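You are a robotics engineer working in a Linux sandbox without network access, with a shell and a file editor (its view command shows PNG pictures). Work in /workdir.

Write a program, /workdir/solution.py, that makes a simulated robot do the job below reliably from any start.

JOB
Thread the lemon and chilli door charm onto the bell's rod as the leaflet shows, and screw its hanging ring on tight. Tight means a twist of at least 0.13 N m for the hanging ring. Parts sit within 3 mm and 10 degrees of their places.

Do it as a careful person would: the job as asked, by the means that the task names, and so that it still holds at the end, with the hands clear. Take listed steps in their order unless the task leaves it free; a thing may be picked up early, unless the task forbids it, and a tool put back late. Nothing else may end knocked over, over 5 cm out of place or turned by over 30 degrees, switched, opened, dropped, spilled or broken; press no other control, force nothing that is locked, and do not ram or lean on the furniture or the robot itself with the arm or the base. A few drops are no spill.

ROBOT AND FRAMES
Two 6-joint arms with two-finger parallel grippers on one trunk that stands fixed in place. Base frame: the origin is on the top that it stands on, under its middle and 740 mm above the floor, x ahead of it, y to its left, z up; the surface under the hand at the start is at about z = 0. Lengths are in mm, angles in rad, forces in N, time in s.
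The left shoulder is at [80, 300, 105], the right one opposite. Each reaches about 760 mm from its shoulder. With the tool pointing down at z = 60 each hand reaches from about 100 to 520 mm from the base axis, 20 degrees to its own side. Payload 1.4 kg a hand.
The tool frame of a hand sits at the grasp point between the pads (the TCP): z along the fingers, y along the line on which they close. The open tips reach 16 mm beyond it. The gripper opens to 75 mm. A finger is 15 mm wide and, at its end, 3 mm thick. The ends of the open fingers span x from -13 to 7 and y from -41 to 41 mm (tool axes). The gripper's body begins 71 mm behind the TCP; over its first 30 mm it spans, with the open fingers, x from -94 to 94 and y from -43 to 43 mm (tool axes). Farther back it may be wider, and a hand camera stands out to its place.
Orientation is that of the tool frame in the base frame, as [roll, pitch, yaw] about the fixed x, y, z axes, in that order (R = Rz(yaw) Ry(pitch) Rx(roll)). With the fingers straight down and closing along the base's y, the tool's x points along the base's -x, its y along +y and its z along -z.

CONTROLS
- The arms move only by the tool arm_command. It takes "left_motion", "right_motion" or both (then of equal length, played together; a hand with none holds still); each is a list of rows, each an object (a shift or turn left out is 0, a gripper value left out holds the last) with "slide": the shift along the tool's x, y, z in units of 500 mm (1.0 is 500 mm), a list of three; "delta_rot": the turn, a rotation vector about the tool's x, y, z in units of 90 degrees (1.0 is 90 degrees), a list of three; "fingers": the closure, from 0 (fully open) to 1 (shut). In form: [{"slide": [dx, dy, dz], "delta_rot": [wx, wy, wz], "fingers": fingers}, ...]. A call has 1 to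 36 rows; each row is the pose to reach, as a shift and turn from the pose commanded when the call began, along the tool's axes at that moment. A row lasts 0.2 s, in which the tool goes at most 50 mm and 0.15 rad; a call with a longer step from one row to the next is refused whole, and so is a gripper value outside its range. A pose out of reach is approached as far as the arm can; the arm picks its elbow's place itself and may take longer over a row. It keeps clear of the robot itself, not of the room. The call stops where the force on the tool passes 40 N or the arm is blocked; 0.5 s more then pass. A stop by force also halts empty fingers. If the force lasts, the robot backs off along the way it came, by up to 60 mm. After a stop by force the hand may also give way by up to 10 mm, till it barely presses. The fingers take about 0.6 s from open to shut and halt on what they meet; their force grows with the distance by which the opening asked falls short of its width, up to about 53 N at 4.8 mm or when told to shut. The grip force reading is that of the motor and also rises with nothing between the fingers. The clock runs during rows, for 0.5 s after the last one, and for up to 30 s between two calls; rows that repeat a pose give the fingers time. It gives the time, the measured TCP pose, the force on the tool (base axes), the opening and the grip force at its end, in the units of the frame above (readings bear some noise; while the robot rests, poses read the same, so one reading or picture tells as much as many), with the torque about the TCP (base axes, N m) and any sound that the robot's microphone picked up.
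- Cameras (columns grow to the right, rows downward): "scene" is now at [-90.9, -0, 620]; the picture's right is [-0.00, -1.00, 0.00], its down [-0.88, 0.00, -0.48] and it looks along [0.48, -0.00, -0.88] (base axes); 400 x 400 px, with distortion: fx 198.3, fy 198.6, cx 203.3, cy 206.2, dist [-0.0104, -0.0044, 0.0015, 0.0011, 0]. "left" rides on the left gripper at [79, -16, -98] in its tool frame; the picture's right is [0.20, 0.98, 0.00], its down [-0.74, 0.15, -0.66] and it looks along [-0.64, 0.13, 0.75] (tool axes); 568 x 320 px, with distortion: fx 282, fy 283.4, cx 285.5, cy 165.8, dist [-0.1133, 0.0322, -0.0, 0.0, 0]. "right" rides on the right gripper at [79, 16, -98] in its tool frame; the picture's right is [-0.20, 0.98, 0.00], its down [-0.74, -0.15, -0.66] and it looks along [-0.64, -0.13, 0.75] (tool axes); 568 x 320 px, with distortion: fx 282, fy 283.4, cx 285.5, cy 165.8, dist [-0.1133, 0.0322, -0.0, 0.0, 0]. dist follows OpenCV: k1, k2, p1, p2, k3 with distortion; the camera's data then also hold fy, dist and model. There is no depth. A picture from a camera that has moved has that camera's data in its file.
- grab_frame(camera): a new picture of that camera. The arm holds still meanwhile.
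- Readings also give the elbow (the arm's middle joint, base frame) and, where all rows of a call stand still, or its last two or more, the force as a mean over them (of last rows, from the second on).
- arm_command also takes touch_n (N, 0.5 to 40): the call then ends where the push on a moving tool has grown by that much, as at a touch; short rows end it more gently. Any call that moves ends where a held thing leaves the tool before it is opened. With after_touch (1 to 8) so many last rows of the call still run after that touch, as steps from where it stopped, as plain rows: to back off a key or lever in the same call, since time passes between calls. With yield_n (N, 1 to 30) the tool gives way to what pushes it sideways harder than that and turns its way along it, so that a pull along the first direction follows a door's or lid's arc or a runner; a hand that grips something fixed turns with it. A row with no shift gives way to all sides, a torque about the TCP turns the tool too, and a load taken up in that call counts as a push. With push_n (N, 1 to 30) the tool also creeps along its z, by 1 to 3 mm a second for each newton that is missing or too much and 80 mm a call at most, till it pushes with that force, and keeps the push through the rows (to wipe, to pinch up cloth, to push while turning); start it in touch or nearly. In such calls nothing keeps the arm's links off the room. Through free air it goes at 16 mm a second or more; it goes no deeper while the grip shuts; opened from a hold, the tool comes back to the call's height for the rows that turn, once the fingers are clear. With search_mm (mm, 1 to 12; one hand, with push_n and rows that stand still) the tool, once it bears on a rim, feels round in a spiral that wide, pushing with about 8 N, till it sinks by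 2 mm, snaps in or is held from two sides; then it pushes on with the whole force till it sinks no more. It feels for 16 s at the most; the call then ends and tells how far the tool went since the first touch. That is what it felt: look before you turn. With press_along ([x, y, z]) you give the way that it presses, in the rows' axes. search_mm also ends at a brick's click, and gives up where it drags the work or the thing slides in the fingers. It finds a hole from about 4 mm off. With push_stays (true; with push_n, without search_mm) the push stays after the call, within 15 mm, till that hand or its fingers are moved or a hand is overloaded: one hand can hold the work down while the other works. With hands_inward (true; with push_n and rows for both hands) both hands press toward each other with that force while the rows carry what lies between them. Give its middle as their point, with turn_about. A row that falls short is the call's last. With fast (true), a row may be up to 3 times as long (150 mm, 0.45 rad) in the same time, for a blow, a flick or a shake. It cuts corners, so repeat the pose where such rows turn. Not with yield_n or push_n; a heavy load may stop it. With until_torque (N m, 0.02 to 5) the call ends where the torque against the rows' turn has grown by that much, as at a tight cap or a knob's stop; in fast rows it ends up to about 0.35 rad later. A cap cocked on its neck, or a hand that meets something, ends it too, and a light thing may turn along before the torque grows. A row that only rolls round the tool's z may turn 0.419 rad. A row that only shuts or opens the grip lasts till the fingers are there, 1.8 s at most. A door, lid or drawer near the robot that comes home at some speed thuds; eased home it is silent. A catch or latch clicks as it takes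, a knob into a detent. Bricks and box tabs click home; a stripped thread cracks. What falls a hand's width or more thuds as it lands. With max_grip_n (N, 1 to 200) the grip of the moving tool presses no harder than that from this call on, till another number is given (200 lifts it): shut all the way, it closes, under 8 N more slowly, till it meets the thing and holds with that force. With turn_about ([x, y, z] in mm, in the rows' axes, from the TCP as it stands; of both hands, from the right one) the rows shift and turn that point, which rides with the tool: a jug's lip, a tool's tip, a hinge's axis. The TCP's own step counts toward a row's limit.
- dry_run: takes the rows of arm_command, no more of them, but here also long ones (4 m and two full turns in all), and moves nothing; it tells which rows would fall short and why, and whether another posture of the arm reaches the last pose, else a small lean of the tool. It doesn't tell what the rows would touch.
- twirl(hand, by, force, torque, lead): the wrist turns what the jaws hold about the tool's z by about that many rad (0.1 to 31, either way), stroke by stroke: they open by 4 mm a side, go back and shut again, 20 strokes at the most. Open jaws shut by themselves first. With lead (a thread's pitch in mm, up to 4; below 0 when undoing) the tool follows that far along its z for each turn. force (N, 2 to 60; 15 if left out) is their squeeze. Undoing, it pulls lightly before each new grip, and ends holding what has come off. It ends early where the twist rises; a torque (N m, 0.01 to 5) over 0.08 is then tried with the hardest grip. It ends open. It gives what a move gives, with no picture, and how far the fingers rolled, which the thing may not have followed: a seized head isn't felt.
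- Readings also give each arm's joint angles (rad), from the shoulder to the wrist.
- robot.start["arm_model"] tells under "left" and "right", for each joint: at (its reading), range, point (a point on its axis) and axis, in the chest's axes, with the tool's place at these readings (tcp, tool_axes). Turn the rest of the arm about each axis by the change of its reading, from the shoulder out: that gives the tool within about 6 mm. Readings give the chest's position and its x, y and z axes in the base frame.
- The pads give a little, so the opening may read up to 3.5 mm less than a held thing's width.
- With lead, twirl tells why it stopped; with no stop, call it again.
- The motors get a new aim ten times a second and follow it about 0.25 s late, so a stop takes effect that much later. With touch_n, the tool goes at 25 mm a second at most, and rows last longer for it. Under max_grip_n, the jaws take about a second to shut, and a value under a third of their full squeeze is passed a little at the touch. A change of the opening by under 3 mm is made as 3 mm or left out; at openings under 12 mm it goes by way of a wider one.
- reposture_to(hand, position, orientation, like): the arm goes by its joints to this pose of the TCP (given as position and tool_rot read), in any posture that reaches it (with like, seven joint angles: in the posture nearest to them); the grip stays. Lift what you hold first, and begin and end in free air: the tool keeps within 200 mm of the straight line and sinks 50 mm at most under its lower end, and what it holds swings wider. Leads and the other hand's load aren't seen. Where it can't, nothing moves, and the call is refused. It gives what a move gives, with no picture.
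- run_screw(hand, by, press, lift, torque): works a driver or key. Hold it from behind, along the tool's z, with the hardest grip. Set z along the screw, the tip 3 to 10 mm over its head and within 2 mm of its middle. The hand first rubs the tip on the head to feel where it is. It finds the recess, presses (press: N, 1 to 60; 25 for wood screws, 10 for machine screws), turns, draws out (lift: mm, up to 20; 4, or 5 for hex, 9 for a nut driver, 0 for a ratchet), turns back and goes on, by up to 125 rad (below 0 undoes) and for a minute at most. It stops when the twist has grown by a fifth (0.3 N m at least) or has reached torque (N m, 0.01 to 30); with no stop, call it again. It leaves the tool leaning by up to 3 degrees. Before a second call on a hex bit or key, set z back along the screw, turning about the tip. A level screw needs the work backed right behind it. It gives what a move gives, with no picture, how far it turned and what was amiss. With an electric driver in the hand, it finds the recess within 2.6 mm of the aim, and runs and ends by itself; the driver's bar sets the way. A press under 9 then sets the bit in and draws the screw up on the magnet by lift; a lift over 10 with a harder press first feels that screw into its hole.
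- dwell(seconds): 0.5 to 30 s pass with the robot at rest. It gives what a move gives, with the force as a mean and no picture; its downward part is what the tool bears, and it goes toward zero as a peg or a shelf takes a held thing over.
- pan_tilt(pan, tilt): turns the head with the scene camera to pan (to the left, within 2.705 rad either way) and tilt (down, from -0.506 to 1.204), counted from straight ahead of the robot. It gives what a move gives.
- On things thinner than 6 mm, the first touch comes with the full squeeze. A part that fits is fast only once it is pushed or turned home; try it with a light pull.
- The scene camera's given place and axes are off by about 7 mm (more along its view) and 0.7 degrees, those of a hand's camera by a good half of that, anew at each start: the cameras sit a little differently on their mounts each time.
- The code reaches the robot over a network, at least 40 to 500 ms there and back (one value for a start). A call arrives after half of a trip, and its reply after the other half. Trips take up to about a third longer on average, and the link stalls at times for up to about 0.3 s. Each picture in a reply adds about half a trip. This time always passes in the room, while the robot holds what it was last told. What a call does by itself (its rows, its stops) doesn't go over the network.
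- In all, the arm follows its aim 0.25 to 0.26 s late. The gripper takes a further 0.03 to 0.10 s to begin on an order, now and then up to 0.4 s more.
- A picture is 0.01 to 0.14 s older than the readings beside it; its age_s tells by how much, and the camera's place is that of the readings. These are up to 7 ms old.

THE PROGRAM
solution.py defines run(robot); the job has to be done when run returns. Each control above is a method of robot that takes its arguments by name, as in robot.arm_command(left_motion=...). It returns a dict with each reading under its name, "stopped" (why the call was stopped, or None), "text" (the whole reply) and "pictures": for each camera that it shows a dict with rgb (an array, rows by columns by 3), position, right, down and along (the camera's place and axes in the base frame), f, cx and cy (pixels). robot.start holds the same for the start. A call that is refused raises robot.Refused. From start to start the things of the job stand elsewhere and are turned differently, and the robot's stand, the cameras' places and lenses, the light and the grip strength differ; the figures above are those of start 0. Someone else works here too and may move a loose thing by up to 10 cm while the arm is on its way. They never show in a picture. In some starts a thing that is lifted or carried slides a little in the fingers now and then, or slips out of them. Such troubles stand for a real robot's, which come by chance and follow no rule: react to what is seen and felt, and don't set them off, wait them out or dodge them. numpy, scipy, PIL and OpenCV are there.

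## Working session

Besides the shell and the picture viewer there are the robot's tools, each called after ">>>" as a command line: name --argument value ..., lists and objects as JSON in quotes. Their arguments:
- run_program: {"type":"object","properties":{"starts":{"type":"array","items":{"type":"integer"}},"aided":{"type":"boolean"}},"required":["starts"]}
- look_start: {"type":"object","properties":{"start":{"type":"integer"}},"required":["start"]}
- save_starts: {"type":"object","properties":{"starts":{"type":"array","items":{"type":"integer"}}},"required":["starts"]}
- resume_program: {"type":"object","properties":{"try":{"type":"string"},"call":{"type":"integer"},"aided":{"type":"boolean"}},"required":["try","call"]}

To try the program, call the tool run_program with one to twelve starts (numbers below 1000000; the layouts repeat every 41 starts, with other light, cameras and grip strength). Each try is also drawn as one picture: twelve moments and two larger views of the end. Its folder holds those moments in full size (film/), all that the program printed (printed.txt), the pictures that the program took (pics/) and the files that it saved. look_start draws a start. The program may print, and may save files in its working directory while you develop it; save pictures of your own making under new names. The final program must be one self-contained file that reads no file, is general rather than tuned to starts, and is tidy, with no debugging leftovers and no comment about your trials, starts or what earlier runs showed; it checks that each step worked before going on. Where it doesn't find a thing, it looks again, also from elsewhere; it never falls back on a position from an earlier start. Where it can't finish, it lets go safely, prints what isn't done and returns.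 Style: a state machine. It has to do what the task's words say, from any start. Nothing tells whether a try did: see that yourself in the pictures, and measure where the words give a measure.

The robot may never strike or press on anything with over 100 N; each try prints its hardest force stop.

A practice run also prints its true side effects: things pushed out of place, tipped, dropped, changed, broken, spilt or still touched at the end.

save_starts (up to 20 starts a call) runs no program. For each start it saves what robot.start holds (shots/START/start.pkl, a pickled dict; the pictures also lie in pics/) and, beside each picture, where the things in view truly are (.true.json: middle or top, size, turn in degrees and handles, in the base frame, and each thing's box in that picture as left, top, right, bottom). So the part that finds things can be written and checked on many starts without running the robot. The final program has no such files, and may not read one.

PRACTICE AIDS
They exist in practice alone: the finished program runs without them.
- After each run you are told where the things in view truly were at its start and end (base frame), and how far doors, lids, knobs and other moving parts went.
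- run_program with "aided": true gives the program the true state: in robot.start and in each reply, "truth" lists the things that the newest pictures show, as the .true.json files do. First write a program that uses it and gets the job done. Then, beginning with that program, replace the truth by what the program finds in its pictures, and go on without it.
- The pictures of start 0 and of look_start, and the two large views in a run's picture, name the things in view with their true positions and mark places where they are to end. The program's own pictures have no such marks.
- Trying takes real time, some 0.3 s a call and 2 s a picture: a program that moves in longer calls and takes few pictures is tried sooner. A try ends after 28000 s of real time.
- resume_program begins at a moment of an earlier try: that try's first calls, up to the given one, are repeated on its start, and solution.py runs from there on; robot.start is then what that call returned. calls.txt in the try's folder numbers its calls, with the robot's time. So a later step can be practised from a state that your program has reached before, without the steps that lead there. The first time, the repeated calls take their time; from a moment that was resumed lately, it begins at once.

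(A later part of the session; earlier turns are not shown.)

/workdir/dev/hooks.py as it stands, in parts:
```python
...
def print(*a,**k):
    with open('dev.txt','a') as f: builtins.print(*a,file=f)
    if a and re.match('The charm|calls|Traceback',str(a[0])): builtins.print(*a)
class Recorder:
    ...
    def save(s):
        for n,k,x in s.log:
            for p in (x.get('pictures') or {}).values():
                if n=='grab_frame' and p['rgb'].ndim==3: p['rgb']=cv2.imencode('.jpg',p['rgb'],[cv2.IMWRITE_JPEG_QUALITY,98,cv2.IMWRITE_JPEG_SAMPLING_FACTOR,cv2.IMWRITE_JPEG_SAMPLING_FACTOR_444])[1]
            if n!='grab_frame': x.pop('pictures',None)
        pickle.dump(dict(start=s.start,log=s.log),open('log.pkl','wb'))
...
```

View /workdir/dev/ends.png

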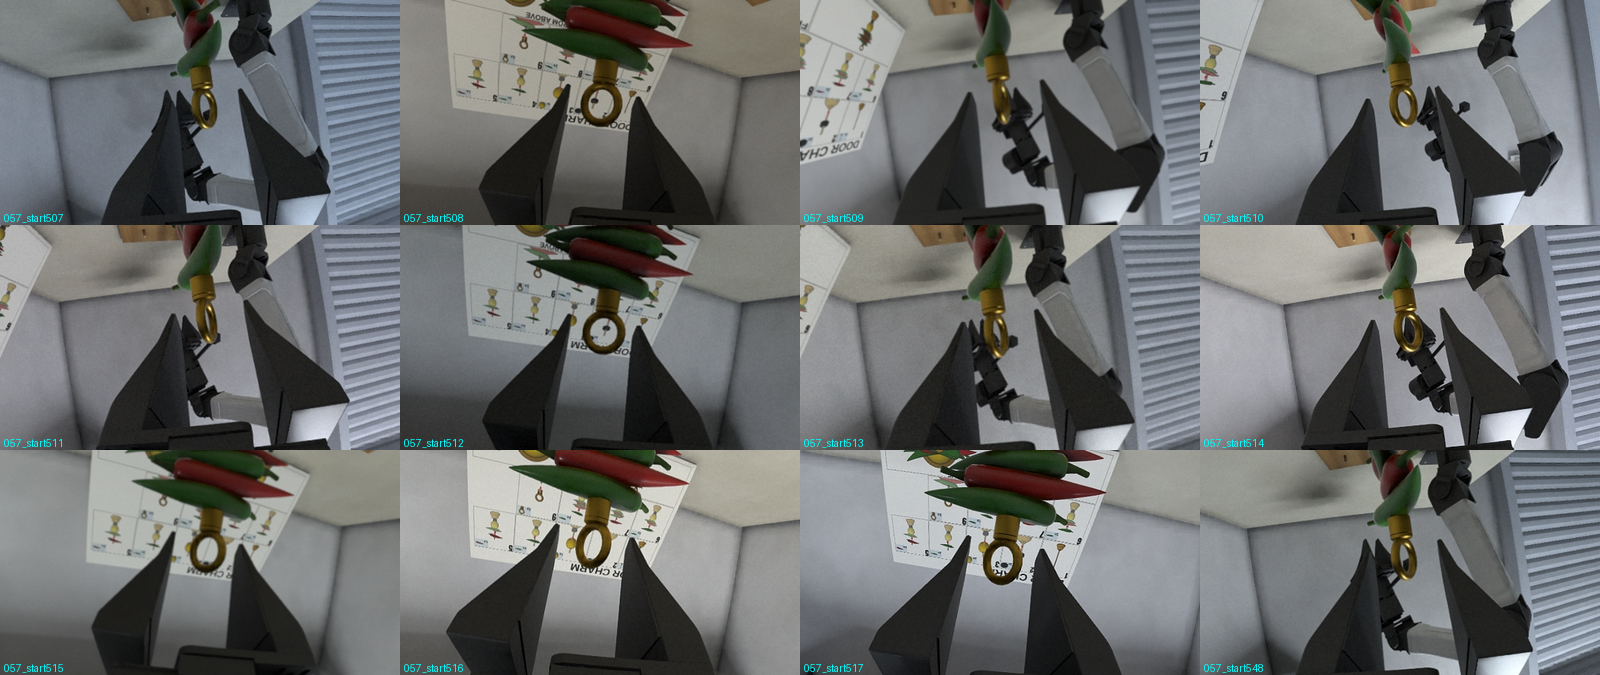

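>>> run_program --starts '[518,519,520,521,522,523,524,525,526,527]'

```text
start 518: the program ran to its end; ended at 1803 s after 744 calls; force stops 0; side effects: none; picture: runs/058_start518/film.png
truly, at the start (base frame, mm): coal bead middle [272.0, 322.0, 18.0], turned -150.0 degrees; resin lemon middle [360.0, 298.0, 35.0], turned -95.0 degrees; resin chilli middle [167.0, -175.0, 7.0], turned 100.0 degrees; resin chilli middle [371.0, -159.0, 11.0], turned -95.0 degrees; resin chilli middle [281.0, -161.0, 11.0], turned 86.0 degrees; resin chilli middle [328.0, -159.0, 11.0], turned -86.0 degrees; resin chilli middle [410.0, -161.0, 11.0], turned 94.0 degrees; hanging ring middle [371.0, 208.0, 14.0], turned 75.0 degrees; lemon board middle [295.0, 259.0, 12.0], turned -91.0 degrees; chilli tray middle [326.0, -160.0, 6.0], turned -90.0 degrees; bell rod middle [286.0, 40.0, 114.0], turned -90.0 degrees; threading block middle [286.0, 40.0, 14.0], turned -90.0 degrees; charm leaflet middle [572.0, 41.0, 133.0], turned -92.0 degrees
truly, at the end (base frame, mm): coal bead middle [287.0, 39.0, 68.0], turned -125.0 degrees; resin lemon middle [287.0, 40.0, 101.0], turned 144.0 degrees; resin chilli middle [290.0, 37.0, 161.0], turned -77.0 degrees; resin chilli middle [285.0, 43.0, 175.0], turned 94.0 degrees; resin chilli middle [289.0, 36.0, 133.0], turned -91.0 degrees; resin chilli middle [286.0, 43.0, 147.0], turned 79.0 degrees; resin chilli middle [289.0, 36.0, 189.0], turned -100.0 degrees; hanging ring middle [287.0, 40.0, 217.0], turned -94.0 degrees; lemon board middle [295.0, 259.0, 12.0], turned -91.0 degrees; chilli tray middle [326.0, -160.0, 6.0], turned -90.0 degrees
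LINE_UP: a straight move is out of the right arm's reach
LINE_UP: the left arm was stopped: stopped in row 8 (left hand): the held thing left the tool; the commanded pose is now the measured one
The charm is threaded and its ring is tight.

start 519: the program ran to its end; ended at 1755 s after 712 calls; force stops 0; side effects: none; picture: runs/058_start519/film.png
truly, at the start (base frame, mm): coal bead middle [266.0, 264.0, 18.0], turned -29.0 degrees; resin chilli middle [173.0, -185.0, 7.0], turned 89.0 degrees; resin chilli middle [371.0, -159.0, 11.0], turned -95.0 degrees; resin chilli middle [281.0, -161.0, 11.0], turned 86.0 degrees; resin chilli middle [328.0, -159.0, 11.0], turned -86.0 degrees; resin chilli middle [410.0, -161.0, 11.0], turned 94.0 degrees; hanging ring middle [363.0, 237.0, 12.0], turned 108.0 degrees; lemon board middle [277.0, 240.0, 12.0], turned -85.0 degrees; chilli tray middle [326.0, -160.0, 6.0], turned -90.0 degrees; charm leaflet middle [574.0, -65.0, 133.0], turned -89.0 degrees; bell rod middle [286.0, 40.0, 114.0], turned -90.0 degrees; threading block middle [286.0, 40.0, 14.0], turned -90.0 degrees
truly, at the end (base frame, mm): resin lemon middle [286.0, 39.0, 101.0], turned 79.0 degrees; resin chilli middle [287.0, 35.0, 189.0], turned -101.0 degrees; resin chilli middle [284.0, 43.0, 175.0], turned 94.0 degrees; resin chilli middle [289.0, 36.0, 161.0], turned -77.0 degrees; resin chilli middle [285.0, 43.0, 147.0], turned 79.0 degrees; resin chilli middle [288.0, 35.0, 133.0], turned -91.0 degrees; hanging ring middle [286.0, 39.0, 217.0], turned -48.0 degrees; lemon board middle [277.0, 240.0, 12.0], turned -85.0 degrees; chilli tray middle [326.0, -160.0, 6.0], turned -90.0 degrees
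THREAD: the left hand strays from its way down the rod
The charm is threaded and its ring is tight.

start 520: the program ran to its end; ended at 1572 s after 681 calls; force stops 0; side effects: none; picture: runs/058_start520/film.png
truly, at the start (base frame, mm): coal bead middle [178.0, 182.0, 10.0], turned 0.0 degrees; resin lemon middle [375.0, 107.0, 22.0], turned 173.0 degrees; resin chilli middle [242.0, -158.0, 11.0], turned -84.0 degrees; resin chilli middle [371.0, -159.0, 11.0], turned -95.0 degrees; resin chilli middle [281.0, -161.0, 11.0], turned 86.0 degrees; resin chilli middle [328.0, -159.0, 11.0], turned -86.0 degrees; resin chilli middle [410.0, -161.0, 11.0], turned 94.0 degrees; hanging ring middle [271.0, 191.0, 16.0], turned -126.0 degrees; lemon board middle [296.0, 240.0, 12.0], turned -90.0 degrees; chilli tray middle [326.0, -160.0, 6.0], turned -90.0 degrees; charm leaflet middle [583.0, 174.0, 133.0], turned -93.0 degrees; bell rod middle [286.0, 40.0, 114.0], turned -90.0 degrees; threading block middle [286.0, 40.0, 14.0], turned -90.0 degrees
truly, at the end (base frame, mm): coal bead middle [287.0, 39.0, 68.0], turned 112.0 degrees; resin lemon middle [286.0, 39.0, 101.0], turned 13.0 degrees; resin chilli middle [289.0, 36.0, 161.0], turned -77.0 degrees; resin chilli middle [285.0, 44.0, 147.0], turned 78.0 degrees; resin chilli middle [288.0, 36.0, 133.0], turned -93.0 degrees; resin chilli middle [284.0, 43.0, 175.0], turned 94.0 degrees; resin chilli middle [287.0, 36.0, 189.0], turned -101.0 degrees; hanging ring middle [287.0, 39.0, 217.0], turned -43.0 degrees; lemon board middle [296.0, 240.0, 12.0], turned -90.0 degrees; chilli tray middle [326.0, -160.0, 6.0], turned -90.0 degrees
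PICK: the fingers did not close on the green chilli
The charm is threaded and its ring is tight.

start 521: the program ran to its end; ended at 1431 s after 676 calls; force stops 0; side effects: none; picture: runs/058_start521/film.png
truly, at the start (base frame, mm): coal bead middle [202.0, 332.0, 11.0], turned 56.0 degrees; resin lemon middle [259.0, 154.0, 35.0], turned -29.0 degrees; resin chilli middle [170.0, -188.0, 7.0], turned 96.0 degrees; resin chilli middle [371.0, -159.0, 11.0], turned -95.0 degrees; resin chilli middle [281.0, -161.0, 11.0], turned 86.0 degrees; resin chilli middle [328.0, -159.0, 11.0], turned -86.0 degrees; resin chilli middle [410.0, -161.0, 11.0], turned 94.0 degrees; hanging ring middle [337.0, 277.0, 16.0], turned 134.0 degrees; lemon board middle [285.0, 237.0, 12.0], turned -92.0 degrees; chilli tray middle [326.0, -160.0, 6.0], turned -90.0 degrees; bell rod middle [286.0, 40.0, 114.0], turned -90.0 degrees; threading block middle [286.0, 40.0, 14.0], turned -90.0 degrees; charm leaflet middle [598.0, -5.0, 133.0], turned -89.0 degrees
truly, at the end (base frame, mm): resin lemon middle [287.0, 41.0, 101.0], turned 52.0 degrees; resin chilli middle [289.0, 38.0, 161.0], turned -76.0 degrees; resin chilli middle [284.0, 45.0, 175.0], turned 94.0 degrees; resin chilli middle [287.0, 37.0, 189.0], turned -101.0 degrees; resin chilli middle [285.0, 45.0, 147.0], turned 79.0 degrees; resin chilli middle [288.0, 37.0, 133.0], turned -90.0 degrees; hanging ring middle [286.0, 41.0, 217.0], turned -73.0 degrees; lemon board middle [285.0, 237.0, 12.0], turned -92.0 degrees; chilli tray middle [326.0, -160.0, 6.0], turned -90.0 degrees
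The charm is threaded and its ring is tight.

start 522: the program ran to its end; ended at 1354 s after 643 calls; force stops 0; side effects: none; picture: runs/058_start522/film.png
truly, at the start (base frame, mm): coal bead middle [377.0, 173.0, 18.0], turned 165.0 degrees; resin lemon middle [306.0, 187.0, 35.0], turned 10.0 degrees; resin chilli middle [265.0, -225.0, 11.0], turned 70.0 degrees; resin chilli middle [371.0, -209.0, 11.0], turned -95.0 degrees; resin chilli middle [166.0, -184.0, 7.0], turned 120.0 degrees; resin chilli middle [328.0, -209.0, 11.0], turned -86.0 degrees; resin chilli middle [410.0, -211.0, 11.0], turned 94.0 degrees; hanging ring middle [261.0, 113.0, 11.0], turned 138.0 degrees; chilli tray middle [326.0, -210.0, 6.0], turned -90.0 degrees; lemon board middle [287.0, 213.0, 12.0], turned -76.0 degrees; charm leaflet middle [586.0, -72.0, 133.0], turned -95.0 degrees; bell rod middle [286.0, -10.0, 114.0], turned -90.0 degrees; threading block middle [286.0, -10.0, 14.0], turned -90.0 degrees
truly, at the end (base frame, mm): resin lemon middle [287.0, -10.0, 101.0], turned -87.0 degrees; resin chilli middle [290.0, -14.0, 161.0], turned -75.0 degrees; resin chilli middle [285.0, -7.0, 175.0], turned 97.0 degrees; resin chilli middle [288.0, -15.0, 189.0], turned -100.0 degrees; resin chilli middle [285.0, -7.0, 147.0], turned 80.0 degrees; resin chilli middle [289.0, -14.0, 133.0], turned -91.0 degrees; hanging ring middle [287.0, -10.0, 217.0], turned -48.0 degrees; lemon board middle [287.0, 213.0, 12.0], turned -76.0 degrees; chilli tray middle [326.0, -210.0, 6.0], turned -90.0 degrees
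The charm is threaded and its ring is tight.

start 523: the program ran to its end; ended at 1426 s after 683 calls; force stops 0; side effects: none; picture: runs/058_start523/film.png
truly, at the start (base frame, mm): coal bead middle [372.0, 374.0, 8.0], turned 74.0 degrees; resin lemon middle [294.0, 257.0, 35.0], turned 45.0 degrees; resin chilli middle [172.0, -181.0, 7.0], turned -82.0 degrees; resin chilli middle [371.0, -159.0, 11.0], turned -95.0 degrees; resin chilli middle [281.0, -161.0, 11.0], turned 86.0 degrees; resin chilli middle [328.0, -159.0, 11.0], turned -86.0 degrees; resin chilli middle [410.0, -161.0, 11.0], turned 94.0 degrees; hanging ring middle [290.0, 146.0, 8.0], turned 97.0 degrees; lemon board middle [296.0, 240.0, 12.0], turned -90.0 degrees; chilli tray middle [326.0, -160.0, 6.0], turned -90.0 degrees; charm leaflet middle [566.0, 85.0, 133.0], turned -88.0 degrees; bell rod middle [286.0, 40.0, 114.0], turned -90.0 degrees; threading block middle [286.0, 40.0, 14.0], turned -90.0 degrees
truly, at the end (base frame, mm): coal bead middle [287.0, 40.0, 68.0], turned -72.0 degrees; resin lemon middle [287.0, 40.0, 101.0], turned -40.0 degrees; resin chilli middle [288.0, 35.0, 189.0], turned -100.0 degrees; resin chilli middle [285.0, 43.0, 175.0], turned 96.0 degrees; resin chilli middle [289.0, 36.0, 133.0], turned -90.0 degrees; resin chilli middle [286.0, 43.0, 147.0], turned 80.0 degrees; resin chilli middle [290.0, 37.0, 161.0], turned -76.0 degrees; hanging ring middle [287.0, 39.0, 217.0], turned -70.0 degrees; lemon board middle [296.0, 240.0, 12.0], turned -90.0 degrees; chilli tray middle [326.0, -160.0, 6.0], turned -90.0 degrees
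FIND: the red chilli could not be measured
The charm is threaded and its ring is tight.

start 524: the program ran to its end; ended at 1925 s after 795 calls; force stops 0; side effects: none; picture: runs/058_start524/film.png
truly, at the start (base frame, mm): resin lemon middle [347.0, 472.0, 22.0], turned 4.0 degrees; resin chilli middle [117.0, -141.0, 7.0], turned 107.0 degrees; resin chilli middle [321.0, -109.0, 11.0], turned -95.0 degrees; resin chilli middle [214.0, -238.0, 7.0], turned 179.0 degrees; resin chilli middle [278.0, -109.0, 11.0], turned -86.0 degrees; resin chilli middle [360.0, -111.0, 11.0], turned 94.0 degrees; hanging ring middle [224.0, 203.0, 15.0], turned -60.0 degrees; lemon board middle [269.0, 283.0, 12.0], turned -92.0 degrees; charm leaflet middle [546.0, 107.0, 133.0], turned -92.0 degrees; chilli tray middle [276.0, -110.0, 6.0], turned -90.0 degrees; bell rod middle [236.0, 90.0, 114.0], turned -90.0 degrees; threading block middle [236.0, 90.0, 14.0], turned -90.0 degrees
truly, at the end (base frame, mm): coal bead middle [236.0, 91.0, 68.0], turned 154.0 degrees; resin lemon middle [236.0, 91.0, 101.0], turned -71.0 degrees; resin chilli middle [239.0, 88.0, 161.0], turned -74.0 degrees; resin chilli middle [234.0, 95.0, 175.0], turned 97.0 degrees; resin chilli middle [237.0, 87.0, 189.0], turned -100.0 degrees; resin chilli middle [235.0, 95.0, 147.0], turned 82.0 degrees; resin chilli middle [238.0, 88.0, 133.0], turned -89.0 degrees; hanging ring middle [236.0, 91.0, 217.0], turned -58.0 degrees; lemon board middle [269.0, 283.0, 12.0], turned -92.0 degrees; chilli tray middle [277.0, -110.0, 6.0], turned -90.0 degrees; bell rod middle [236.0, 91.0, 114.0], turned -86.0 degrees; threading block middle [236.0, 90.0, 14.0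], turned -90.0 degrees
PICK: the green chilli is not where it lay
PICK: the fingers met something on their way to the green chilli
PICK: the fingers met something on their way to the green chilli
The charm is threaded and its ring is tight.

start 525: the program ran to its end; ended at 1423 s after 664 calls; force stops 0; side effects: none; picture: runs/058_start525/film.png
truly, at the start (base frame, mm): coal bead middle [231.0, 184.0, 18.0], turned -44.0 degrees; resin lemon middle [288.0, 288.0, 35.0], turned 100.0 degrees; resin chilli middle [242.0, -158.0, 11.0], turned -84.0 degrees; resin chilli middle [371.0, -159.0, 11.0], turned -95.0 degrees; resin chilli middle [281.0, -161.0, 11.0], turned 86.0 degrees; resin chilli middle [328.0, -159.0, 11.0], turned -86.0 degrees; resin chilli middle [410.0, -161.0, 11.0], turned 94.0 degrees; hanging ring middle [308.0, 183.0, 16.0], turned -143.0 degrees; lemon board middle [295.0, 252.0, 12.0], turned -83.0 degrees; chilli tray middle [326.0, -160.0, 6.0], turned -90.0 degrees; charm leaflet middle [564.0, 85.0, 133.0], turned -89.0 degrees; bell rod middle [286.0, 40.0, 114.0], turned -90.0 degrees; threading block middle [286.0, 40.0, 14.0], turned -90.0 degrees
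truly, at the end (base frame, mm): resin lemon middle [287.0, 41.0, 101.0], turned 1.0 degrees; resin chilli middle [289.0, 38.0, 161.0], turned -76.0 degrees; resin chilli middle [284.0, 44.0, 175.0], turned 94.0 degrees; resin chilli middle [287.0, 36.0, 189.0], turned -102.0 degrees; resin chilli middle [285.0, 44.0, 147.0], turned 79.0 degrees; resin chilli middle [288.0, 37.0, 133.0], turned -90.0 degrees; hanging ring middle [286.0, 40.0, 217.0], turned 15.0 degrees; lemon board middle [295.0, 252.0, 12.0], turned -83.0 degrees; chilli tray middle [327.0, -160.0, 6.0], turned -90.0 degrees
The charm is threaded and its ring is tight.

start 526: the program ran to its end; ended at 1455 s after 668 calls; force stops 0; side effects: none; picture: runs/058_start526/film.png
truly, at the start (base frame, mm): coal bead middle [286.0, 182.0, 18.0], turned 107.0 degrees; resin lemon middle [295.0, 259.0, 35.0], turned 126.0 degrees; resin chilli middle [194.0, -242.0, 7.0], turned 107.0 degrees; resin chilli middle [371.0, -159.0, 11.0], turned -95.0 degrees; resin chilli middle [281.0, -161.0, 11.0], turned 86.0 degrees; resin chilli middle [328.0, -159.0, 11.0], turned -86.0 degrees; resin chilli middle [410.0, -161.0, 11.0], turned 94.0 degrees; hanging ring middle [242.0, 187.0, 16.0], turned -19.0 degrees; lemon board middle [296.0, 240.0, 12.0], turned -90.0 degrees; chilli tray middle [326.0, -160.0, 6.0], turned -90.0 degrees; charm leaflet middle [591.0, 134.0, 133.0], turned -86.0 degrees; bell rod middle [286.0, 40.0, 114.0], turned -90.0 degrees; threading block middle [286.0, 40.0, 14.0], turned -90.0 degrees
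truly, at the end (base frame, mm): resin lemon middle [287.0, 41.0, 101.0], turned 5.0 degrees; resin chilli middle [289.0, 38.0, 161.0], turned -77.0 degrees; resin chilli middle [285.0, 44.0, 175.0], turned 93.0 degrees; resin chilli middle [289.0, 37.0, 133.0], turned -91.0 degrees; resin chilli middle [285.0, 45.0, 147.0], turned 79.0 degrees; resin chilli middle [288.0, 37.0, 189.0], turned -102.0 degrees; hanging ring middle [287.0, 40.0, 217.0], turned -85.0 degrees; lemon board middle [296.0, 240.0, 12.0], turned -90.0 degrees; chilli tray middle [327.0, -160.0, 6.0], turned -90.0 degrees
The charm is threaded and its ring is tight.

start 527: the program ran to its end; ended at 1535 s after 648 calls; force stops 0; side effects: none; picture: runs/058_start527/film.png
truly, at the start (base frame, mm): coal bead middle [323.0, 131.0, 18.0], turned -1.0 degrees; resin lemon middle [285.0, 215.0, 35.0], turned -86.0 degrees; resin chilli middle [120.0, -203.0, 7.0], turned -72.0 degrees; resin chilli middle [321.0, -209.0, 11.0], turned -95.0 degrees; resin chilli middle [181.0, -244.0, 11.0], turned -82.0 degrees; resin chilli middle [278.0, -209.0, 11.0], turned -86.0 degrees; resin chilli middle [360.0, -211.0, 11.0], turned 94.0 degrees; hanging ring middle [212.0, 245.0, 16.0], turned -44.0 degrees; chilli tray middle [276.0, -210.0, 6.0], turned -90.0 degrees; lemon board middle [253.0, 172.0, 12.0], turned -86.0 degrees; charm leaflet middle [543.0, 70.0, 133.0], turned -92.0 degrees; bell rod middle [236.0, -10.0, 114.0], turned -90.0 degrees; threading block middle [236.0, -10.0, 14.0], turned -90.0 degrees
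truly, at the end (base frame, mm): coal bead middle [237.0, -11.0, 68.0], turned -46.0 degrees; resin lemon middle [236.0, -10.0, 101.0], turned -177.0 degrees; resin chilli middle [238.0, -14.0, 189.0], turned -100.0 degrees; resin chilli middle [234.0, -7.0, 175.0], turned 96.0 degrees; resin chilli middle [238.0, -14.0, 133.0], turned -89.0 degrees; resin chilli middle [235.0, -6.0, 147.0], turned 80.0 degrees; resin chilli middle [239.0, -13.0, 161.0], turned -76.0 degrees; hanging ring middle [237.0, -11.0, 217.0], turned -46.0 degrees; chilli tray middle [277.0, -210.0, 6.0], turned -90.0 degrees; lemon board middle [253.0, 173.0, 12.0], turned -86.0 degrees
The charm is threaded and its ring is tight.
```

>>> run_program --starts '[528,529,530,531,532,533,534,535,536,537]'

```text
start 528: the program ran to its end; ended at 1463 s after 672 calls; force stops 0; side effects: none; picture: runs/059_start528/film.png
truly, at the start (base frame, mm): coal bead middle [203.0, 218.0, 18.0], turned 117.0 degrees; resin lemon middle [308.0, 222.0, 35.0], turned 49.0 degrees; resin chilli middle [122.0, -172.0, 7.0], turned -78.0 degrees; resin chilli middle [321.0, -159.0, 11.0], turned -95.0 degrees; resin chilli middle [231.0, -161.0, 11.0], turned 86.0 degrees; resin chilli middle [278.0, -159.0, 11.0], turned -86.0 degrees; resin chilli middle [360.0, -161.0, 11.0], turned 94.0 degrees; hanging ring middle [325.0, 333.0, 9.0], turned 11.0 degrees; lemon board middle [240.0, 250.0, 12.0], turned -92.0 degrees; chilli tray middle [276.0, -160.0, 6.0], turned -90.0 degrees; charm leaflet middle [529.0, -25.0, 133.0], turned -91.0 degrees; bell rod middle [236.0, 40.0, 114.0], turned -90.0 degrees; threading block middle [236.0, 40.0, 14.0], turned -90.0 degrees
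truly, at the end (base frame, mm): coal bead middle [237.0, 41.0, 68.0], turned 149.0 degrees; resin lemon middle [237.0, 41.0, 101.0], turned -50.0 degrees; resin chilli middle [240.0, 37.0, 161.0], turned -76.0 degrees; resin chilli middle [235.0, 44.0, 175.0], turned 95.0 degrees; resin chilli middle [239.0, 37.0, 133.0], turned -90.0 degrees; resin chilli middle [236.0, 44.0, 147.0], turned 79.0 degrees; resin chilli middle [238.0, 36.0, 189.0], turned -101.0 degrees; hanging ring middle [237.0, 40.0, 217.0], turned -89.0 degrees; lemon board middle [240.0, 250.0, 12.0], turned -92.0 degrees; chilli tray middle [276.0, -160.0, 6.0], turned -90.0 degrees
PICK: the fingers did not close on the coal bead
The charm is threaded and its ring is tight.

start 529: the program ran to its end; ended at 1328 s after 653 calls; force stops 0; side effects: none; picture: runs/059_start529/film.png
truly, at the start (base frame, mm): coal bead middle [387.0, 91.0, 10.0], turned 177.0 degrees; resin lemon middle [299.0, 128.0, 35.0], turned -94.0 degrees; resin chilli middle [165.0, -212.0, 7.0], turned 103.0 degrees; resin chilli middle [371.0, -209.0, 11.0], turned -95.0 degrees; resin chilli middle [246.0, -228.0, 11.0], turned -73.0 degrees; resin chilli middle [328.0, -209.0, 11.0], turned -86.0 degrees; resin chilli middle [410.0, -211.0, 11.0], turned 94.0 degrees; hanging ring middle [309.0, 267.0, 16.0], turned -4.0 degrees; chilli tray middle [326.0, -210.0, 6.0], turned -90.0 degrees; lemon board middle [305.0, 193.0, 12.0], turned -74.0 degrees; charm leaflet middle [591.0, -49.0, 133.0], turned -94.0 degrees; bell rod middle [286.0, -10.0, 114.0], turned -90.0 degrees; threading block middle [286.0, -10.0, 14.0], turned -90.0 degrees
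truly, at the end (base frame, mm): resin lemon middle [286.0, -9.0, 101.0], turned -152.0 degrees; resin chilli middle [288.0, -13.0, 189.0], turned -101.0 degrees; resin chilli middle [285.0, -6.0, 175.0], turned 93.0 degrees; resin chilli middle [290.0, -12.0, 161.0], turned -77.0 degrees; resin chilli middle [286.0, -5.0, 147.0], turned 79.0 degrees; resin chilli middle [289.0, -13.0, 133.0], turned -91.0 degrees; hanging ring middle [286.0, -9.0, 217.0], turned -51.0 degrees; chilli tray middle [324.0, -209.0, 6.0], turned -90.0 degrees; lemon board middle [305.0, 193.0, 12.0], turned -74.0 degrees
PICK: the fingers did not close on the red chilli
The charm is threaded and its ring is tight.

start 530: the program ran to its end; ended at 1423 s after 669 calls; force stops 0; side effects: none; picture: runs/059_start530/film.png
truly, at the start (base frame, mm): coal bead middle [377.0, 185.0, 11.0], turned -45.0 degrees; resin lemon middle [281.0, 197.0, 35.0], turned 111.0 degrees; resin chilli middle [242.0, -158.0, 11.0], turned -84.0 degrees; resin chilli middle [371.0, -159.0, 11.0], turned -95.0 degrees; resin chilli middle [281.0, -161.0, 11.0], turned 86.0 degrees; resin chilli middle [328.0, -159.0, 11.0], turned -86.0 degrees; resin chilli middle [410.0, -161.0, 11.0], turned 94.0 degrees; hanging ring middle [221.0, 175.0, 16.0], turned 138.0 degrees; lemon board middle [276.0, 252.0, 12.0], turned -80.0 degrees; chilli tray middle [326.0, -160.0, 6.0], turned -90.0 degrees; bell rod middle [286.0, 40.0, 114.0], turned -90.0 degrees; threading block middle [286.0, 40.0, 14.0], turned -90.0 degrees; charm leaflet middle [610.0, -46.0, 133.0], turned -89.0 degrees
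truly, at the end (base frame, mm): coal bead middle [286.0, 40.0, 68.0], turned -84.0 degrees; resin lemon middle [287.0, 40.0, 101.0], turned 179.0 degrees; resin chilli middle [290.0, 37.0, 161.0], turned -76.0 degrees; resin chilli middle [285.0, 43.0, 175.0], turned 94.0 degrees; resin chilli middle [288.0, 36.0, 189.0], turned -101.0 degrees; resin chilli middle [286.0, 44.0, 147.0], turned 80.0 degrees; resin chilli middle [289.0, 36.0, 133.0], turned -90.0 degrees; hanging ring middle [287.0, 40.0, 217.0], turned -56.0 degrees; lemon board middle [276.0, 252.0, 12.0], turned -80.0 degrees; chilli tray middle [326.0, -160.0, 6.0], turned -90.0 degrees
The charm is threaded and its ring is tight.

start 531: the program ran to its end; ended at 1461 s after 698 calls; force stops 0; side effects: none; picture: runs/059_start531/film.png
truly, at the start (base frame, mm): coal bead middle [216.0, 120.0, 10.0], turned -32.0 degrees; resin lemon middle [348.0, 190.0, 35.0], turned 48.0 degrees; resin chilli middle [242.0, -208.0, 11.0], turned -84.0 degrees; resin chilli middle [371.0, -209.0, 11.0], turned -95.0 degrees; resin chilli middle [281.0, -211.0, 11.0], turned 86.0 degrees; resin chilli middle [328.0, -209.0, 11.0], turned -86.0 degrees; resin chilli middle [410.0, -211.0, 11.0], turned 94.0 degrees; hanging ring middle [212.0, 186.0, 9.0], turned 170.0 degrees; chilli tray middle [326.0, -210.0, 6.0], turned -90.0 degrees; lemon board middle [297.0, 218.0, 12.0], turned -86.0 degrees; charm leaflet middle [580.0, -46.0, 133.0], turned -92.0 degrees; bell rod middle [286.0, -10.0, 114.0], turned -90.0 degrees; threading block middle [286.0, -10.0, 14.0], turned -90.0 degrees
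truly, at the end (base frame, mm): resin lemon middle [286.0, -10.0, 101.0], turned -22.0 degrees; resin chilli middle [289.0, -13.0, 161.0], turned -77.0 degrees; resin chilli middle [284.0, -7.0, 175.0], turned 97.0 degrees; resin chilli middle [288.0, -14.0, 189.0], turned -99.0 degrees; resin chilli middle [285.0, -6.0, 147.0], turned 79.0 degrees; resin chilli middle [289.0, -14.0, 133.0], turned -91.0 degrees; hanging ring middle [287.0, -10.0, 217.0], turned 122.0 degrees; lemon board middle [298.0, 218.0, 12.0], turned -86.0 degrees; chilli tray middle [326.0, -210.0, 6.0], turned -90.0 degrees
PICK: the fingers did not close on the hanging ring
PICK: the fingers met something on their way to the hanging ring
The charm is threaded and its ring is tight.

start 532: the program ran to its end; ended at 1448 s after 657 calls; force stops 0; side effects: none; picture: runs/059_start532/film.png
truly, at the start (base frame, mm): coal bead middle [223.0, 331.0, 11.0], turned 165.0 degrees; resin lemon middle [168.0, 247.0, 35.0], turned -121.0 degrees; resin chilli middle [192.0, -158.0, 11.0], turned -84.0 degrees; resin chilli middle [321.0, -159.0, 11.0], turned -95.0 degrees; resin chilli middle [231.0, -161.0, 11.0], turned 86.0 degrees; resin chilli middle [278.0, -159.0, 11.0], turned -86.0 degrees; resin chilli middle [360.0, -161.0, 11.0], turned 94.0 degrees; hanging ring middle [332.0, 149.0, 6.0], turned 115.0 degrees; lemon board middle [236.0, 238.0, 12.0], turned -87.0 degrees; chilli tray middle [276.0, -160.0, 6.0], turned -90.0 degrees; charm leaflet middle [516.0, -35.0, 133.0], turned -89.0 degrees; bell rod middle [236.0, 40.0, 114.0], turned -90.0 degrees; threading block middle [236.0, 40.0, 14.0], turned -90.0 degrees
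truly, at the end (base frame, mm): coal bead middle [236.0, 40.0, 68.0], turned 8.0 degrees; resin lemon middle [237.0, 41.0, 101.0], turned 41.0 degrees; resin chilli middle [239.0, 37.0, 133.0], turned -89.0 degrees; resin chilli middle [236.0, 45.0, 147.0], turned 80.0 degrees; resin chilli middle [240.0, 38.0, 161.0], turned -76.0 degrees; resin chilli middle [235.0, 44.0, 175.0], turned 96.0 degrees; resin chilli middle [238.0, 37.0, 189.0], turned -101.0 degrees; hanging ring middle [237.0, 41.0, 217.0], turned -63.0 degrees; lemon board middle [236.0, 238.0, 12.0], turned -87.0 degrees; chilli tray middle [278.0, -160.0, 6.0], turned -90.0 degrees
PICK: the fingers did not close on the red chilli
The charm is threaded and its ring is tight.

start 533: the program ran to its end; ended at 1350 s after 639 calls; force stops 0; side effects: none; picture: runs/059_start533/film.png
truly, at the start (base frame, mm): coal bead middle [378.0, 241.0, 10.0], turned 75.0 degrees; resin lemon middle [250.0, 259.0, 35.0], turned 50.0 degrees; resin chilli middle [192.0, -208.0, 11.0], turned -84.0 degrees; resin chilli middle [321.0, -209.0, 11.0], turned -95.0 degrees; resin chilli middle [133.0, -206.0, 7.0], turned -76.0 degrees; resin chilli middle [278.0, -209.0, 11.0], turned -86.0 degrees; resin chilli middle [360.0, -211.0, 11.0], turned 94.0 degrees; hanging ring middle [338.0, 200.0, 8.0], turned 179.0 degrees; chilli tray middle [276.0, -210.0, 6.0], turned -90.0 degrees; lemon board middle [246.0, 190.0, 12.0], turned -90.0 degrees; charm leaflet middle [529.0, 34.0, 133.0], turned -86.0 degrees; bell rod middle [236.0, -10.0, 114.0], turned -90.0 degrees; threading block middle [236.0, -10.0, 14.0], turned -90.0 degrees
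truly, at the end (base frame, mm): resin lemon middle [236.0, -9.0, 101.0], turned 46.0 degrees; resin chilli middle [239.0, -13.0, 161.0], turned -78.0 degrees; resin chilli middle [234.0, -6.0, 175.0], turned 94.0 degrees; resin chilli middle [237.0, -14.0, 189.0], turned -102.0 degrees; resin chilli middle [235.0, -6.0, 147.0], turned 79.0 degrees; resin chilli middle [238.0, -14.0, 133.0], turned -92.0 degrees; hanging ring middle [237.0, -10.0, 217.0], turned -76.0 degrees; chilli tray middle [277.0, -210.0, 6.0], turned -90.0 degrees; lemon board middle [246.0, 190.0, 12.0], turned -90.0 degrees
The charm is threaded and its ring is tight.

start 534: the program ran to its end; ended at 162 s after 80 calls; force stops 0; side effects: none; picture: runs/059_start534/film.png
truly, at the start (base frame, mm): coal bead middle [340.0, 339.0, 18.0], turned -5.0 degrees; resin lemon middle [277.0, 304.0, 35.0], turned 74.0 degrees; resin chilli middle [242.0, -108.0, 11.0], turned -84.0 degrees; resin chilli middle [371.0, -109.0, 11.0], turned -95.0 degrees; resin chilli middle [173.0, -214.0, 7.0], turned -61.0 degrees; resin chilli middle [328.0, -109.0, 11.0], turned -86.0 degrees; resin chilli middle [410.0, -111.0, 11.0], turned 94.0 degrees; hanging ring middle [252.0, 211.0, 16.0], turned 88.0 degrees; lemon board middle [273.0, 294.0, 12.0], turned -92.0 degrees; chilli tray middle [326.0, -110.0, 6.0], turned -90.0 degrees; charm leaflet middle [604.0, 154.0, 133.0], turned -88.0 degrees; bell rod middle [286.0, 90.0, 114.0], turned -90.0 degrees; threading block middle [286.0, 90.0, 14.0], turned -90.0 degrees
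truly, at the end (base frame, mm): coal bead middle [340.0, 339.0, 18.0], turned -5.0 degrees; resin lemon middle [277.0, 304.0, 35.0], turned 74.0 degrees; resin chilli middle [242.0, -108.0, 11.0], turned -84.0 degrees; resin chilli middle [371.0, -109.0, 11.0], turned -95.0 degrees; resin chilli middle [173.0, -214.0, 7.0], turned -61.0 degrees; resin chilli middle [328.0, -109.0, 11.0], turned -86.0 degrees; resin chilli middle [410.0, -111.0, 11.0], turned 94.0 degrees; hanging ring middle [252.0, 211.0, 16.0], turned 88.0 degrees; lemon board middle [273.0, 294.0, 12.0], turned -92.0 degrees; chilli tray middle [326.0, -110.0, 6.0], turned -90.0 degrees; bell rod middle [286.0, 90.0, 114.0], turned -90.0 degrees; threading block middle [286.0, 90.0, 14.0], turned -90.0 degrees
CALIBRATE: the right arm was stopped: right hand out of reach, approached as far as the arm can
SURVEY: the threading block is not in sight
SURVEY: the threading block is not in sight
SURVEY: the threading block is not in sight
SURVEY: the threading block is not in sight
SURVEY: the threading block is not in sight
SURVEY: the threading block is not in sight
SURVEY: the threading block is not in sight
SURVEY: the threading block is not in sight
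SURVEY: the threading block is not in sight
SURVEY: the threading block is not in sight
SURVEY: the threading block is not in sight
SURVEY: the threading block is not in sight
SURVEY: the threading block is not in sight
SURVEY: the threading block is not in sight
SURVEY: the threading block is not in sight
SURVEY: the threading block is not in sight
SURVEY: the threading block is not in sight
SURVEY: the threading block is not in sight
SURVEY: the threading block is not in sight
SURVEY: the threading block is not in sight
SURVEY: the threading block is not in sight
SURVEY: the threading block is not in sight
SURVEY: the threading block is not in sight
SURVEY: the threading block is not in sight
Not done: step 1, the coal bead, is not on the rod
Not done: step 2, the lemon, is not on the rod
Not done: step 3, the green chilli, is not on the rod
Not done: step 4, the red chilli, is not on the rod
Not done: step 5, the green chilli, is not on the rod
Not done: step 6, the red chilli, is not on the rod
Not done: step 7, the green chilli, is not on the rod
Not done: step 8, the hanging ring, is not on the rod
Not done: the ring is not tight

start 535: the program ran to its end; ended at 1581 s after 747 calls; force stops 0; side effects: none; picture: runs/059_start535/film.png
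truly, at the start (base frame, mm): coal bead middle [312.0, 365.0, 18.0], turned -23.0 degrees; resin lemon middle [179.0, 467.0, 24.0], turned 15.0 degrees; resin chilli middle [121.0, -115.0, 7.0], turned -128.0 degrees; resin chilli middle [321.0, -109.0, 11.0], turned -95.0 degrees; resin chilli middle [231.0, -111.0, 11.0], turned 86.0 degrees; resin chilli middle [278.0, -109.0, 11.0], turned -86.0 degrees; resin chilli middle [360.0, -111.0, 11.0], turned 94.0 degrees; hanging ring middle [189.0, 207.0, 15.0], turned 62.0 degrees; lemon board middle [246.0, 290.0, 12.0], turned -90.0 degrees; charm leaflet middle [527.0, 126.0, 133.0], turned -92.0 degrees; chilli tray middle [276.0, -110.0, 6.0], turned -90.0 degrees; bell rod middle [236.0, 90.0, 114.0], turned -90.0 degrees; threading block middle [236.0, 90.0, 14.0], turned -90.0 degrees
truly, at the end (base frame, mm): coal bead middle [237.0, 89.0, 68.0], turned -165.0 degrees; resin lemon middle [236.0, 89.0, 101.0], turned -10.0 degrees; resin chilli middle [238.0, 86.0, 133.0], turned -89.0 degrees; resin chilli middle [235.0, 94.0, 147.0], turned 80.0 degrees; resin chilli middle [239.0, 87.0, 161.0], turned -76.0 degrees; resin chilli middle [234.0, 93.0, 175.0], turned 96.0 degrees; resin chilli middle [238.0, 85.0, 189.0], turned -101.0 degrees; hanging ring middle [237.0, 89.0, 217.0], turned -91.0 degrees; lemon board middle [246.0, 290.0, 12.0], turned -90.0 degrees; bell rod middle [237.0, 89.0, 114.0], turned -87.0 degrees; threading block middle [236.0, 90.0, 14.0], turned -90.0 degrees; chilli tray middle [277.0, -110.0, 6.0], turned -90.0 degrees
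PICK: the fingers did not close on the red chilli
PICK: the fingers did not close on the hanging ring
The charm is threaded and its ring is tight.

start 536: the program ran to its end; ended at 1621 s after 736 calls; force stops 0; side effects: none; picture: runs/059_start536/film.png
truly, at the start (base frame, mm): coal bead middle [32.0, 125.0, 18.0], turned 58.0 degrees; resin lemon middle [158.0, 153.0, 35.0], turned 145.0 degrees; resin chilli middle [306.0, -270.0, 7.0], turned -52.0 degrees; resin chilli middle [445.0, -133.0, 11.0], turned -50.0 degrees; resin chilli middle [384.0, -198.0, 11.0], turned 131.0 degrees; resin chilli middle [415.0, -163.0, 11.0], turned -41.0 degrees; resin chilli middle [475.0, -107.0, 11.0], turned 139.0 degrees; hanging ring middle [122.0, 43.0, 16.0], turned -15.0 degrees; chilli tray middle [414.0, -165.0, 6.0], turned -45.0 degrees; charm leaflet middle [508.0, 118.0, 133.0], turned -40.0 degrees; bell rod middle [245.0, -52.0, 114.0], turned -45.0 degrees; threading block middle [245.0, -52.0, 14.0], turned -45.0 degrees; lemon board middle [110.0, 96.0, 12.0], turned -45.0 degrees
truly, at the end (base frame, mm): resin lemon middle [245.0, -54.0, 101.0], turned -130.0 degrees; resin chilli middle [249.0, -54.0, 161.0], turned -32.0 degrees; resin chilli middle [242.0, -51.0, 147.0], turned 121.0 degrees; resin chilli middle [249.0, -55.0, 133.0], turned -46.0 degrees; resin chilli middle [241.0, -52.0, 175.0], turned 138.0 degrees; resin chilli middle [249.0, -55.0, 189.0], turned -56.0 degrees; hanging ring middle [245.0, -53.0, 217.0], turned -49.0 degrees; chilli tray middle [414.0, -165.0, 6.0], turned -45.0 degrees
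PICK: the coal bead is not where it lay
PICK: the coal bead is not where it lay
The charm is threaded and its ring is tight.

start 537: the program ran to its end; ended at 1517 s after 686 calls; force stops 1, the hardest at 40 N; side effects: none; picture: runs/059_start537/film.png
truly, at the start (base frame, mm): coal bead middle [374.0, 258.0, 18.0], turned -134.0 degrees; resin lemon middle [244.0, 307.0, 35.0], turned 73.0 degrees; resin chilli middle [242.0, -158.0, 11.0], turned -84.0 degrees; resin chilli middle [371.0, -159.0, 11.0], turned -95.0 degrees; resin chilli middle [281.0, -161.0, 11.0], turned 86.0 degrees; resin chilli middle [328.0, -159.0, 11.0], turned -86.0 degrees; resin chilli middle [410.0, -161.0, 11.0], turned 94.0 degrees; hanging ring middle [241.0, 229.0, 9.0], turned -169.0 degrees; lemon board middle [322.0, 263.0, 12.0], turned -73.0 degrees; chilli tray middle [326.0, -160.0, 6.0], turned -90.0 degrees; charm leaflet middle [564.0, 99.0, 133.0], turned -90.0 degrees; bell rod middle [286.0, 40.0, 114.0], turned -90.0 degrees; threading block middle [286.0, 40.0, 14.0], turned -90.0 degrees
truly, at the end (base frame, mm): coal bead middle [286.0, 39.0, 68.0], turned 153.0 degrees; resin lemon middle [287.0, 39.0, 101.0], turned 111.0 degrees; resin chilli middle [288.0, 36.0, 133.0], turned -90.0 degrees; resin chilli middle [285.0, 43.0, 175.0], turned 95.0 degrees; resin chilli middle [289.0, 36.0, 161.0], turned -75.0 degrees; resin chilli middle [286.0, 43.0, 147.0], turned 80.0 degrees; resin chilli middle [288.0, 35.0, 189.0], turned -100.0 degrees; hanging ring middle [286.0, 39.0, 217.0], turned 118.0 degrees; lemon board middle [326.0, 264.0, 12.0], turned -73.0 degrees; chilli tray middle [326.0, -160.0, 6.0],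 turned -90.0 degrees
PICK: the coal bead is not where it lay
PICK: the fingers did not close on the hanging ring
The charm is threaded and its ring is tight.
```

```bash
cd /workdir && sed -n 14,40p runs/059_start534/calls.txt | tr '\n' ';'; echo; ls runs/059_start534/pics | grep png | tr '\n' ' '; python - <<'E'
from PIL import Image
import glob
fs=sorted(glob.glob('runs/059_start534/pics/*scene.png'))
print(fs[:7])
W=Image.new('RGB',(1600,400))
for i,f in enumerate([fs[1],*fs[-3:]]): W.paste(Image.open(f).convert('RGB'),(400*i,0))
W.save('dev/v534.png')
E
grep -v 'arm_command$\|grab_frame$\|dry_run$' runs/059_start537/calls.txt | head; sed -n '/^def find_furniture/,/^def refine/p;/^def block_viewpoint/,/^def [a-z]*(/p' src/70_survey.py | head -80
```

```text
14 42.5 s grab_frame;15 48.5 s arm_command;16 48.9 s grab_frame;17 54.4 s arm_command;18 54.9 s grab_frame;19 61.8 s arm_command;20 62.3 s grab_frame;21 67.0 s arm_command;22 71.3 s arm_command;23 71.8 s grab_frame;24 77.7 s arm_command;25 78.1 s grab_frame;26 82.7 s arm_command;27 83.1 s grab_frame;28 88.6 s arm_command;29 91.7 s arm_command;30 93.3 s pan_tilt;31 93.8 s grab_frame;32 95.9 s pan_tilt;33 96.3 s grab_frame;34 98.3 s pan_tilt;35 98.7 s grab_frame;36 100.6 s pan_tilt;37 101.0 s grab_frame;38 103.1 s pan_tilt;39 103.5 s grab_frame;40 105.7 s pan_tilt;
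000_left.png 000_right.png 000_scene.png 001_scene.png 005_scene.png 006_left.png 009_left.png 012_left.png 016_left.png 020_left.png 023_left.png 026_left.png 029_right.png 033_right.png 036_right.png 039_right.png 044_scene.png 046_scene.png 048_scene.png 050_scene.png 052_scene.png 054_scene.png 056_scene.png 058_scene.png 060_scene.png 062_scene.png 064_scene.png 066_scene.png 068_scene.png 070_scene.png 072_scene.png 074_scene.png 076_scene.png 078_scene.png 080_scene.png 082_scene.png 084_scene.png 086_scene.png 088_scene.png 090_scene.png ['runs/059_start534/pics/000_scene.png', 'runs/059_start534/pics/001_scene.png', 'runs/059_start534/pics/005_scene.png', 'runs/059_start534/pics/044_scene.png', 'runs/059_start534/pics/046_scene.png', 'runs/059_start534/pics/048_scene.png', 'runs/059_start534/pics/050_scene.png']
def find_furniture(view, room, rng):
    """Find block, leaflet, board and tray in the scene camera's picture."""
    def find(probes, guesses, least):
        T, score = locate(probes, guesses, np.array([8, 8, 0, 0, 0, 4 * DEG]), rng)
        return T if score > least else None

    def span(half, step):
        return np.arange(-half, half + 1, step)

    ahead = pose(rot(Z, -90 * DEG), [290, 0, 0])
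    guesses = standing(span(350, 14), span(200, 14), span(40, 10) * DEG, ahead)
    block = find(block_probes(view), guesses, 0.7)
    if block is None:
        raise Setback("the threading block is not in sight")
    options = [block @ pose(rot(Z, quarter * np.pi / 2)) for quarter in (-1, 0, 1)]
    guesses = [standing(span(220, 20), 300 + span(90, 15), span(12, 6) * DEG, T) for T in options]
    leaflet = find(leaflet_probes(view), np.concatenate(guesses), 0.06)
    if leaflet is None:
        raise Setback("the leaflet is not in sight")
    room.leaflet = leaflet
    room.block = room.rod = max(options, key=lambda T: T[:3, 1] @ leaflet[:3, 1])
    around = standing(span(340, 14), span(140, 14), span(24, 8) * DEG, room.block)
    around = around[norm(place(around) - place(room.block)) > 135]
    room.board = find(slab_probes(view, BOARD_HALF, BOARD_TOP), around, 0.35)
    room.tray = find(tray_probes(view), around, 0.4)


def refine_furniture(views, room, rng):
def block_viewpoint(rig, arm, earlier):
    """A posture that shows block and rod whole and differs most from the earlier postures."""
    block = rig.room.block
    q = rig.viewpoints(arm, mapped(block, 70 * Z), (250, 360), (-15, 45), (-2, 16), 22, 3000)
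    points = mapped(block, np.vstack([BLOCK[0].corners[:8], ROD_TOP * Z]))
    seen = mapped(inverse(arm.tool(q) @ arm.lens), points)
    across, down = np.abs(seen[..., 0] / seen[..., 2]), seen[..., 1] / seen[..., 2]
    whole = np.all((across < 0.85) & (np.abs(down) < 0.52), axis=1)
    whole &= np.all(down[:, :8] < 0, axis=1)
    q = q[whole]
    if not earlier:
        return rig.first_free(arm, q, -norm(q - np.median(q, axis=0)))
    return rig.first_free(arm, q, norm(q[:, None] - np.array(earlier)).min(axis=1))
```

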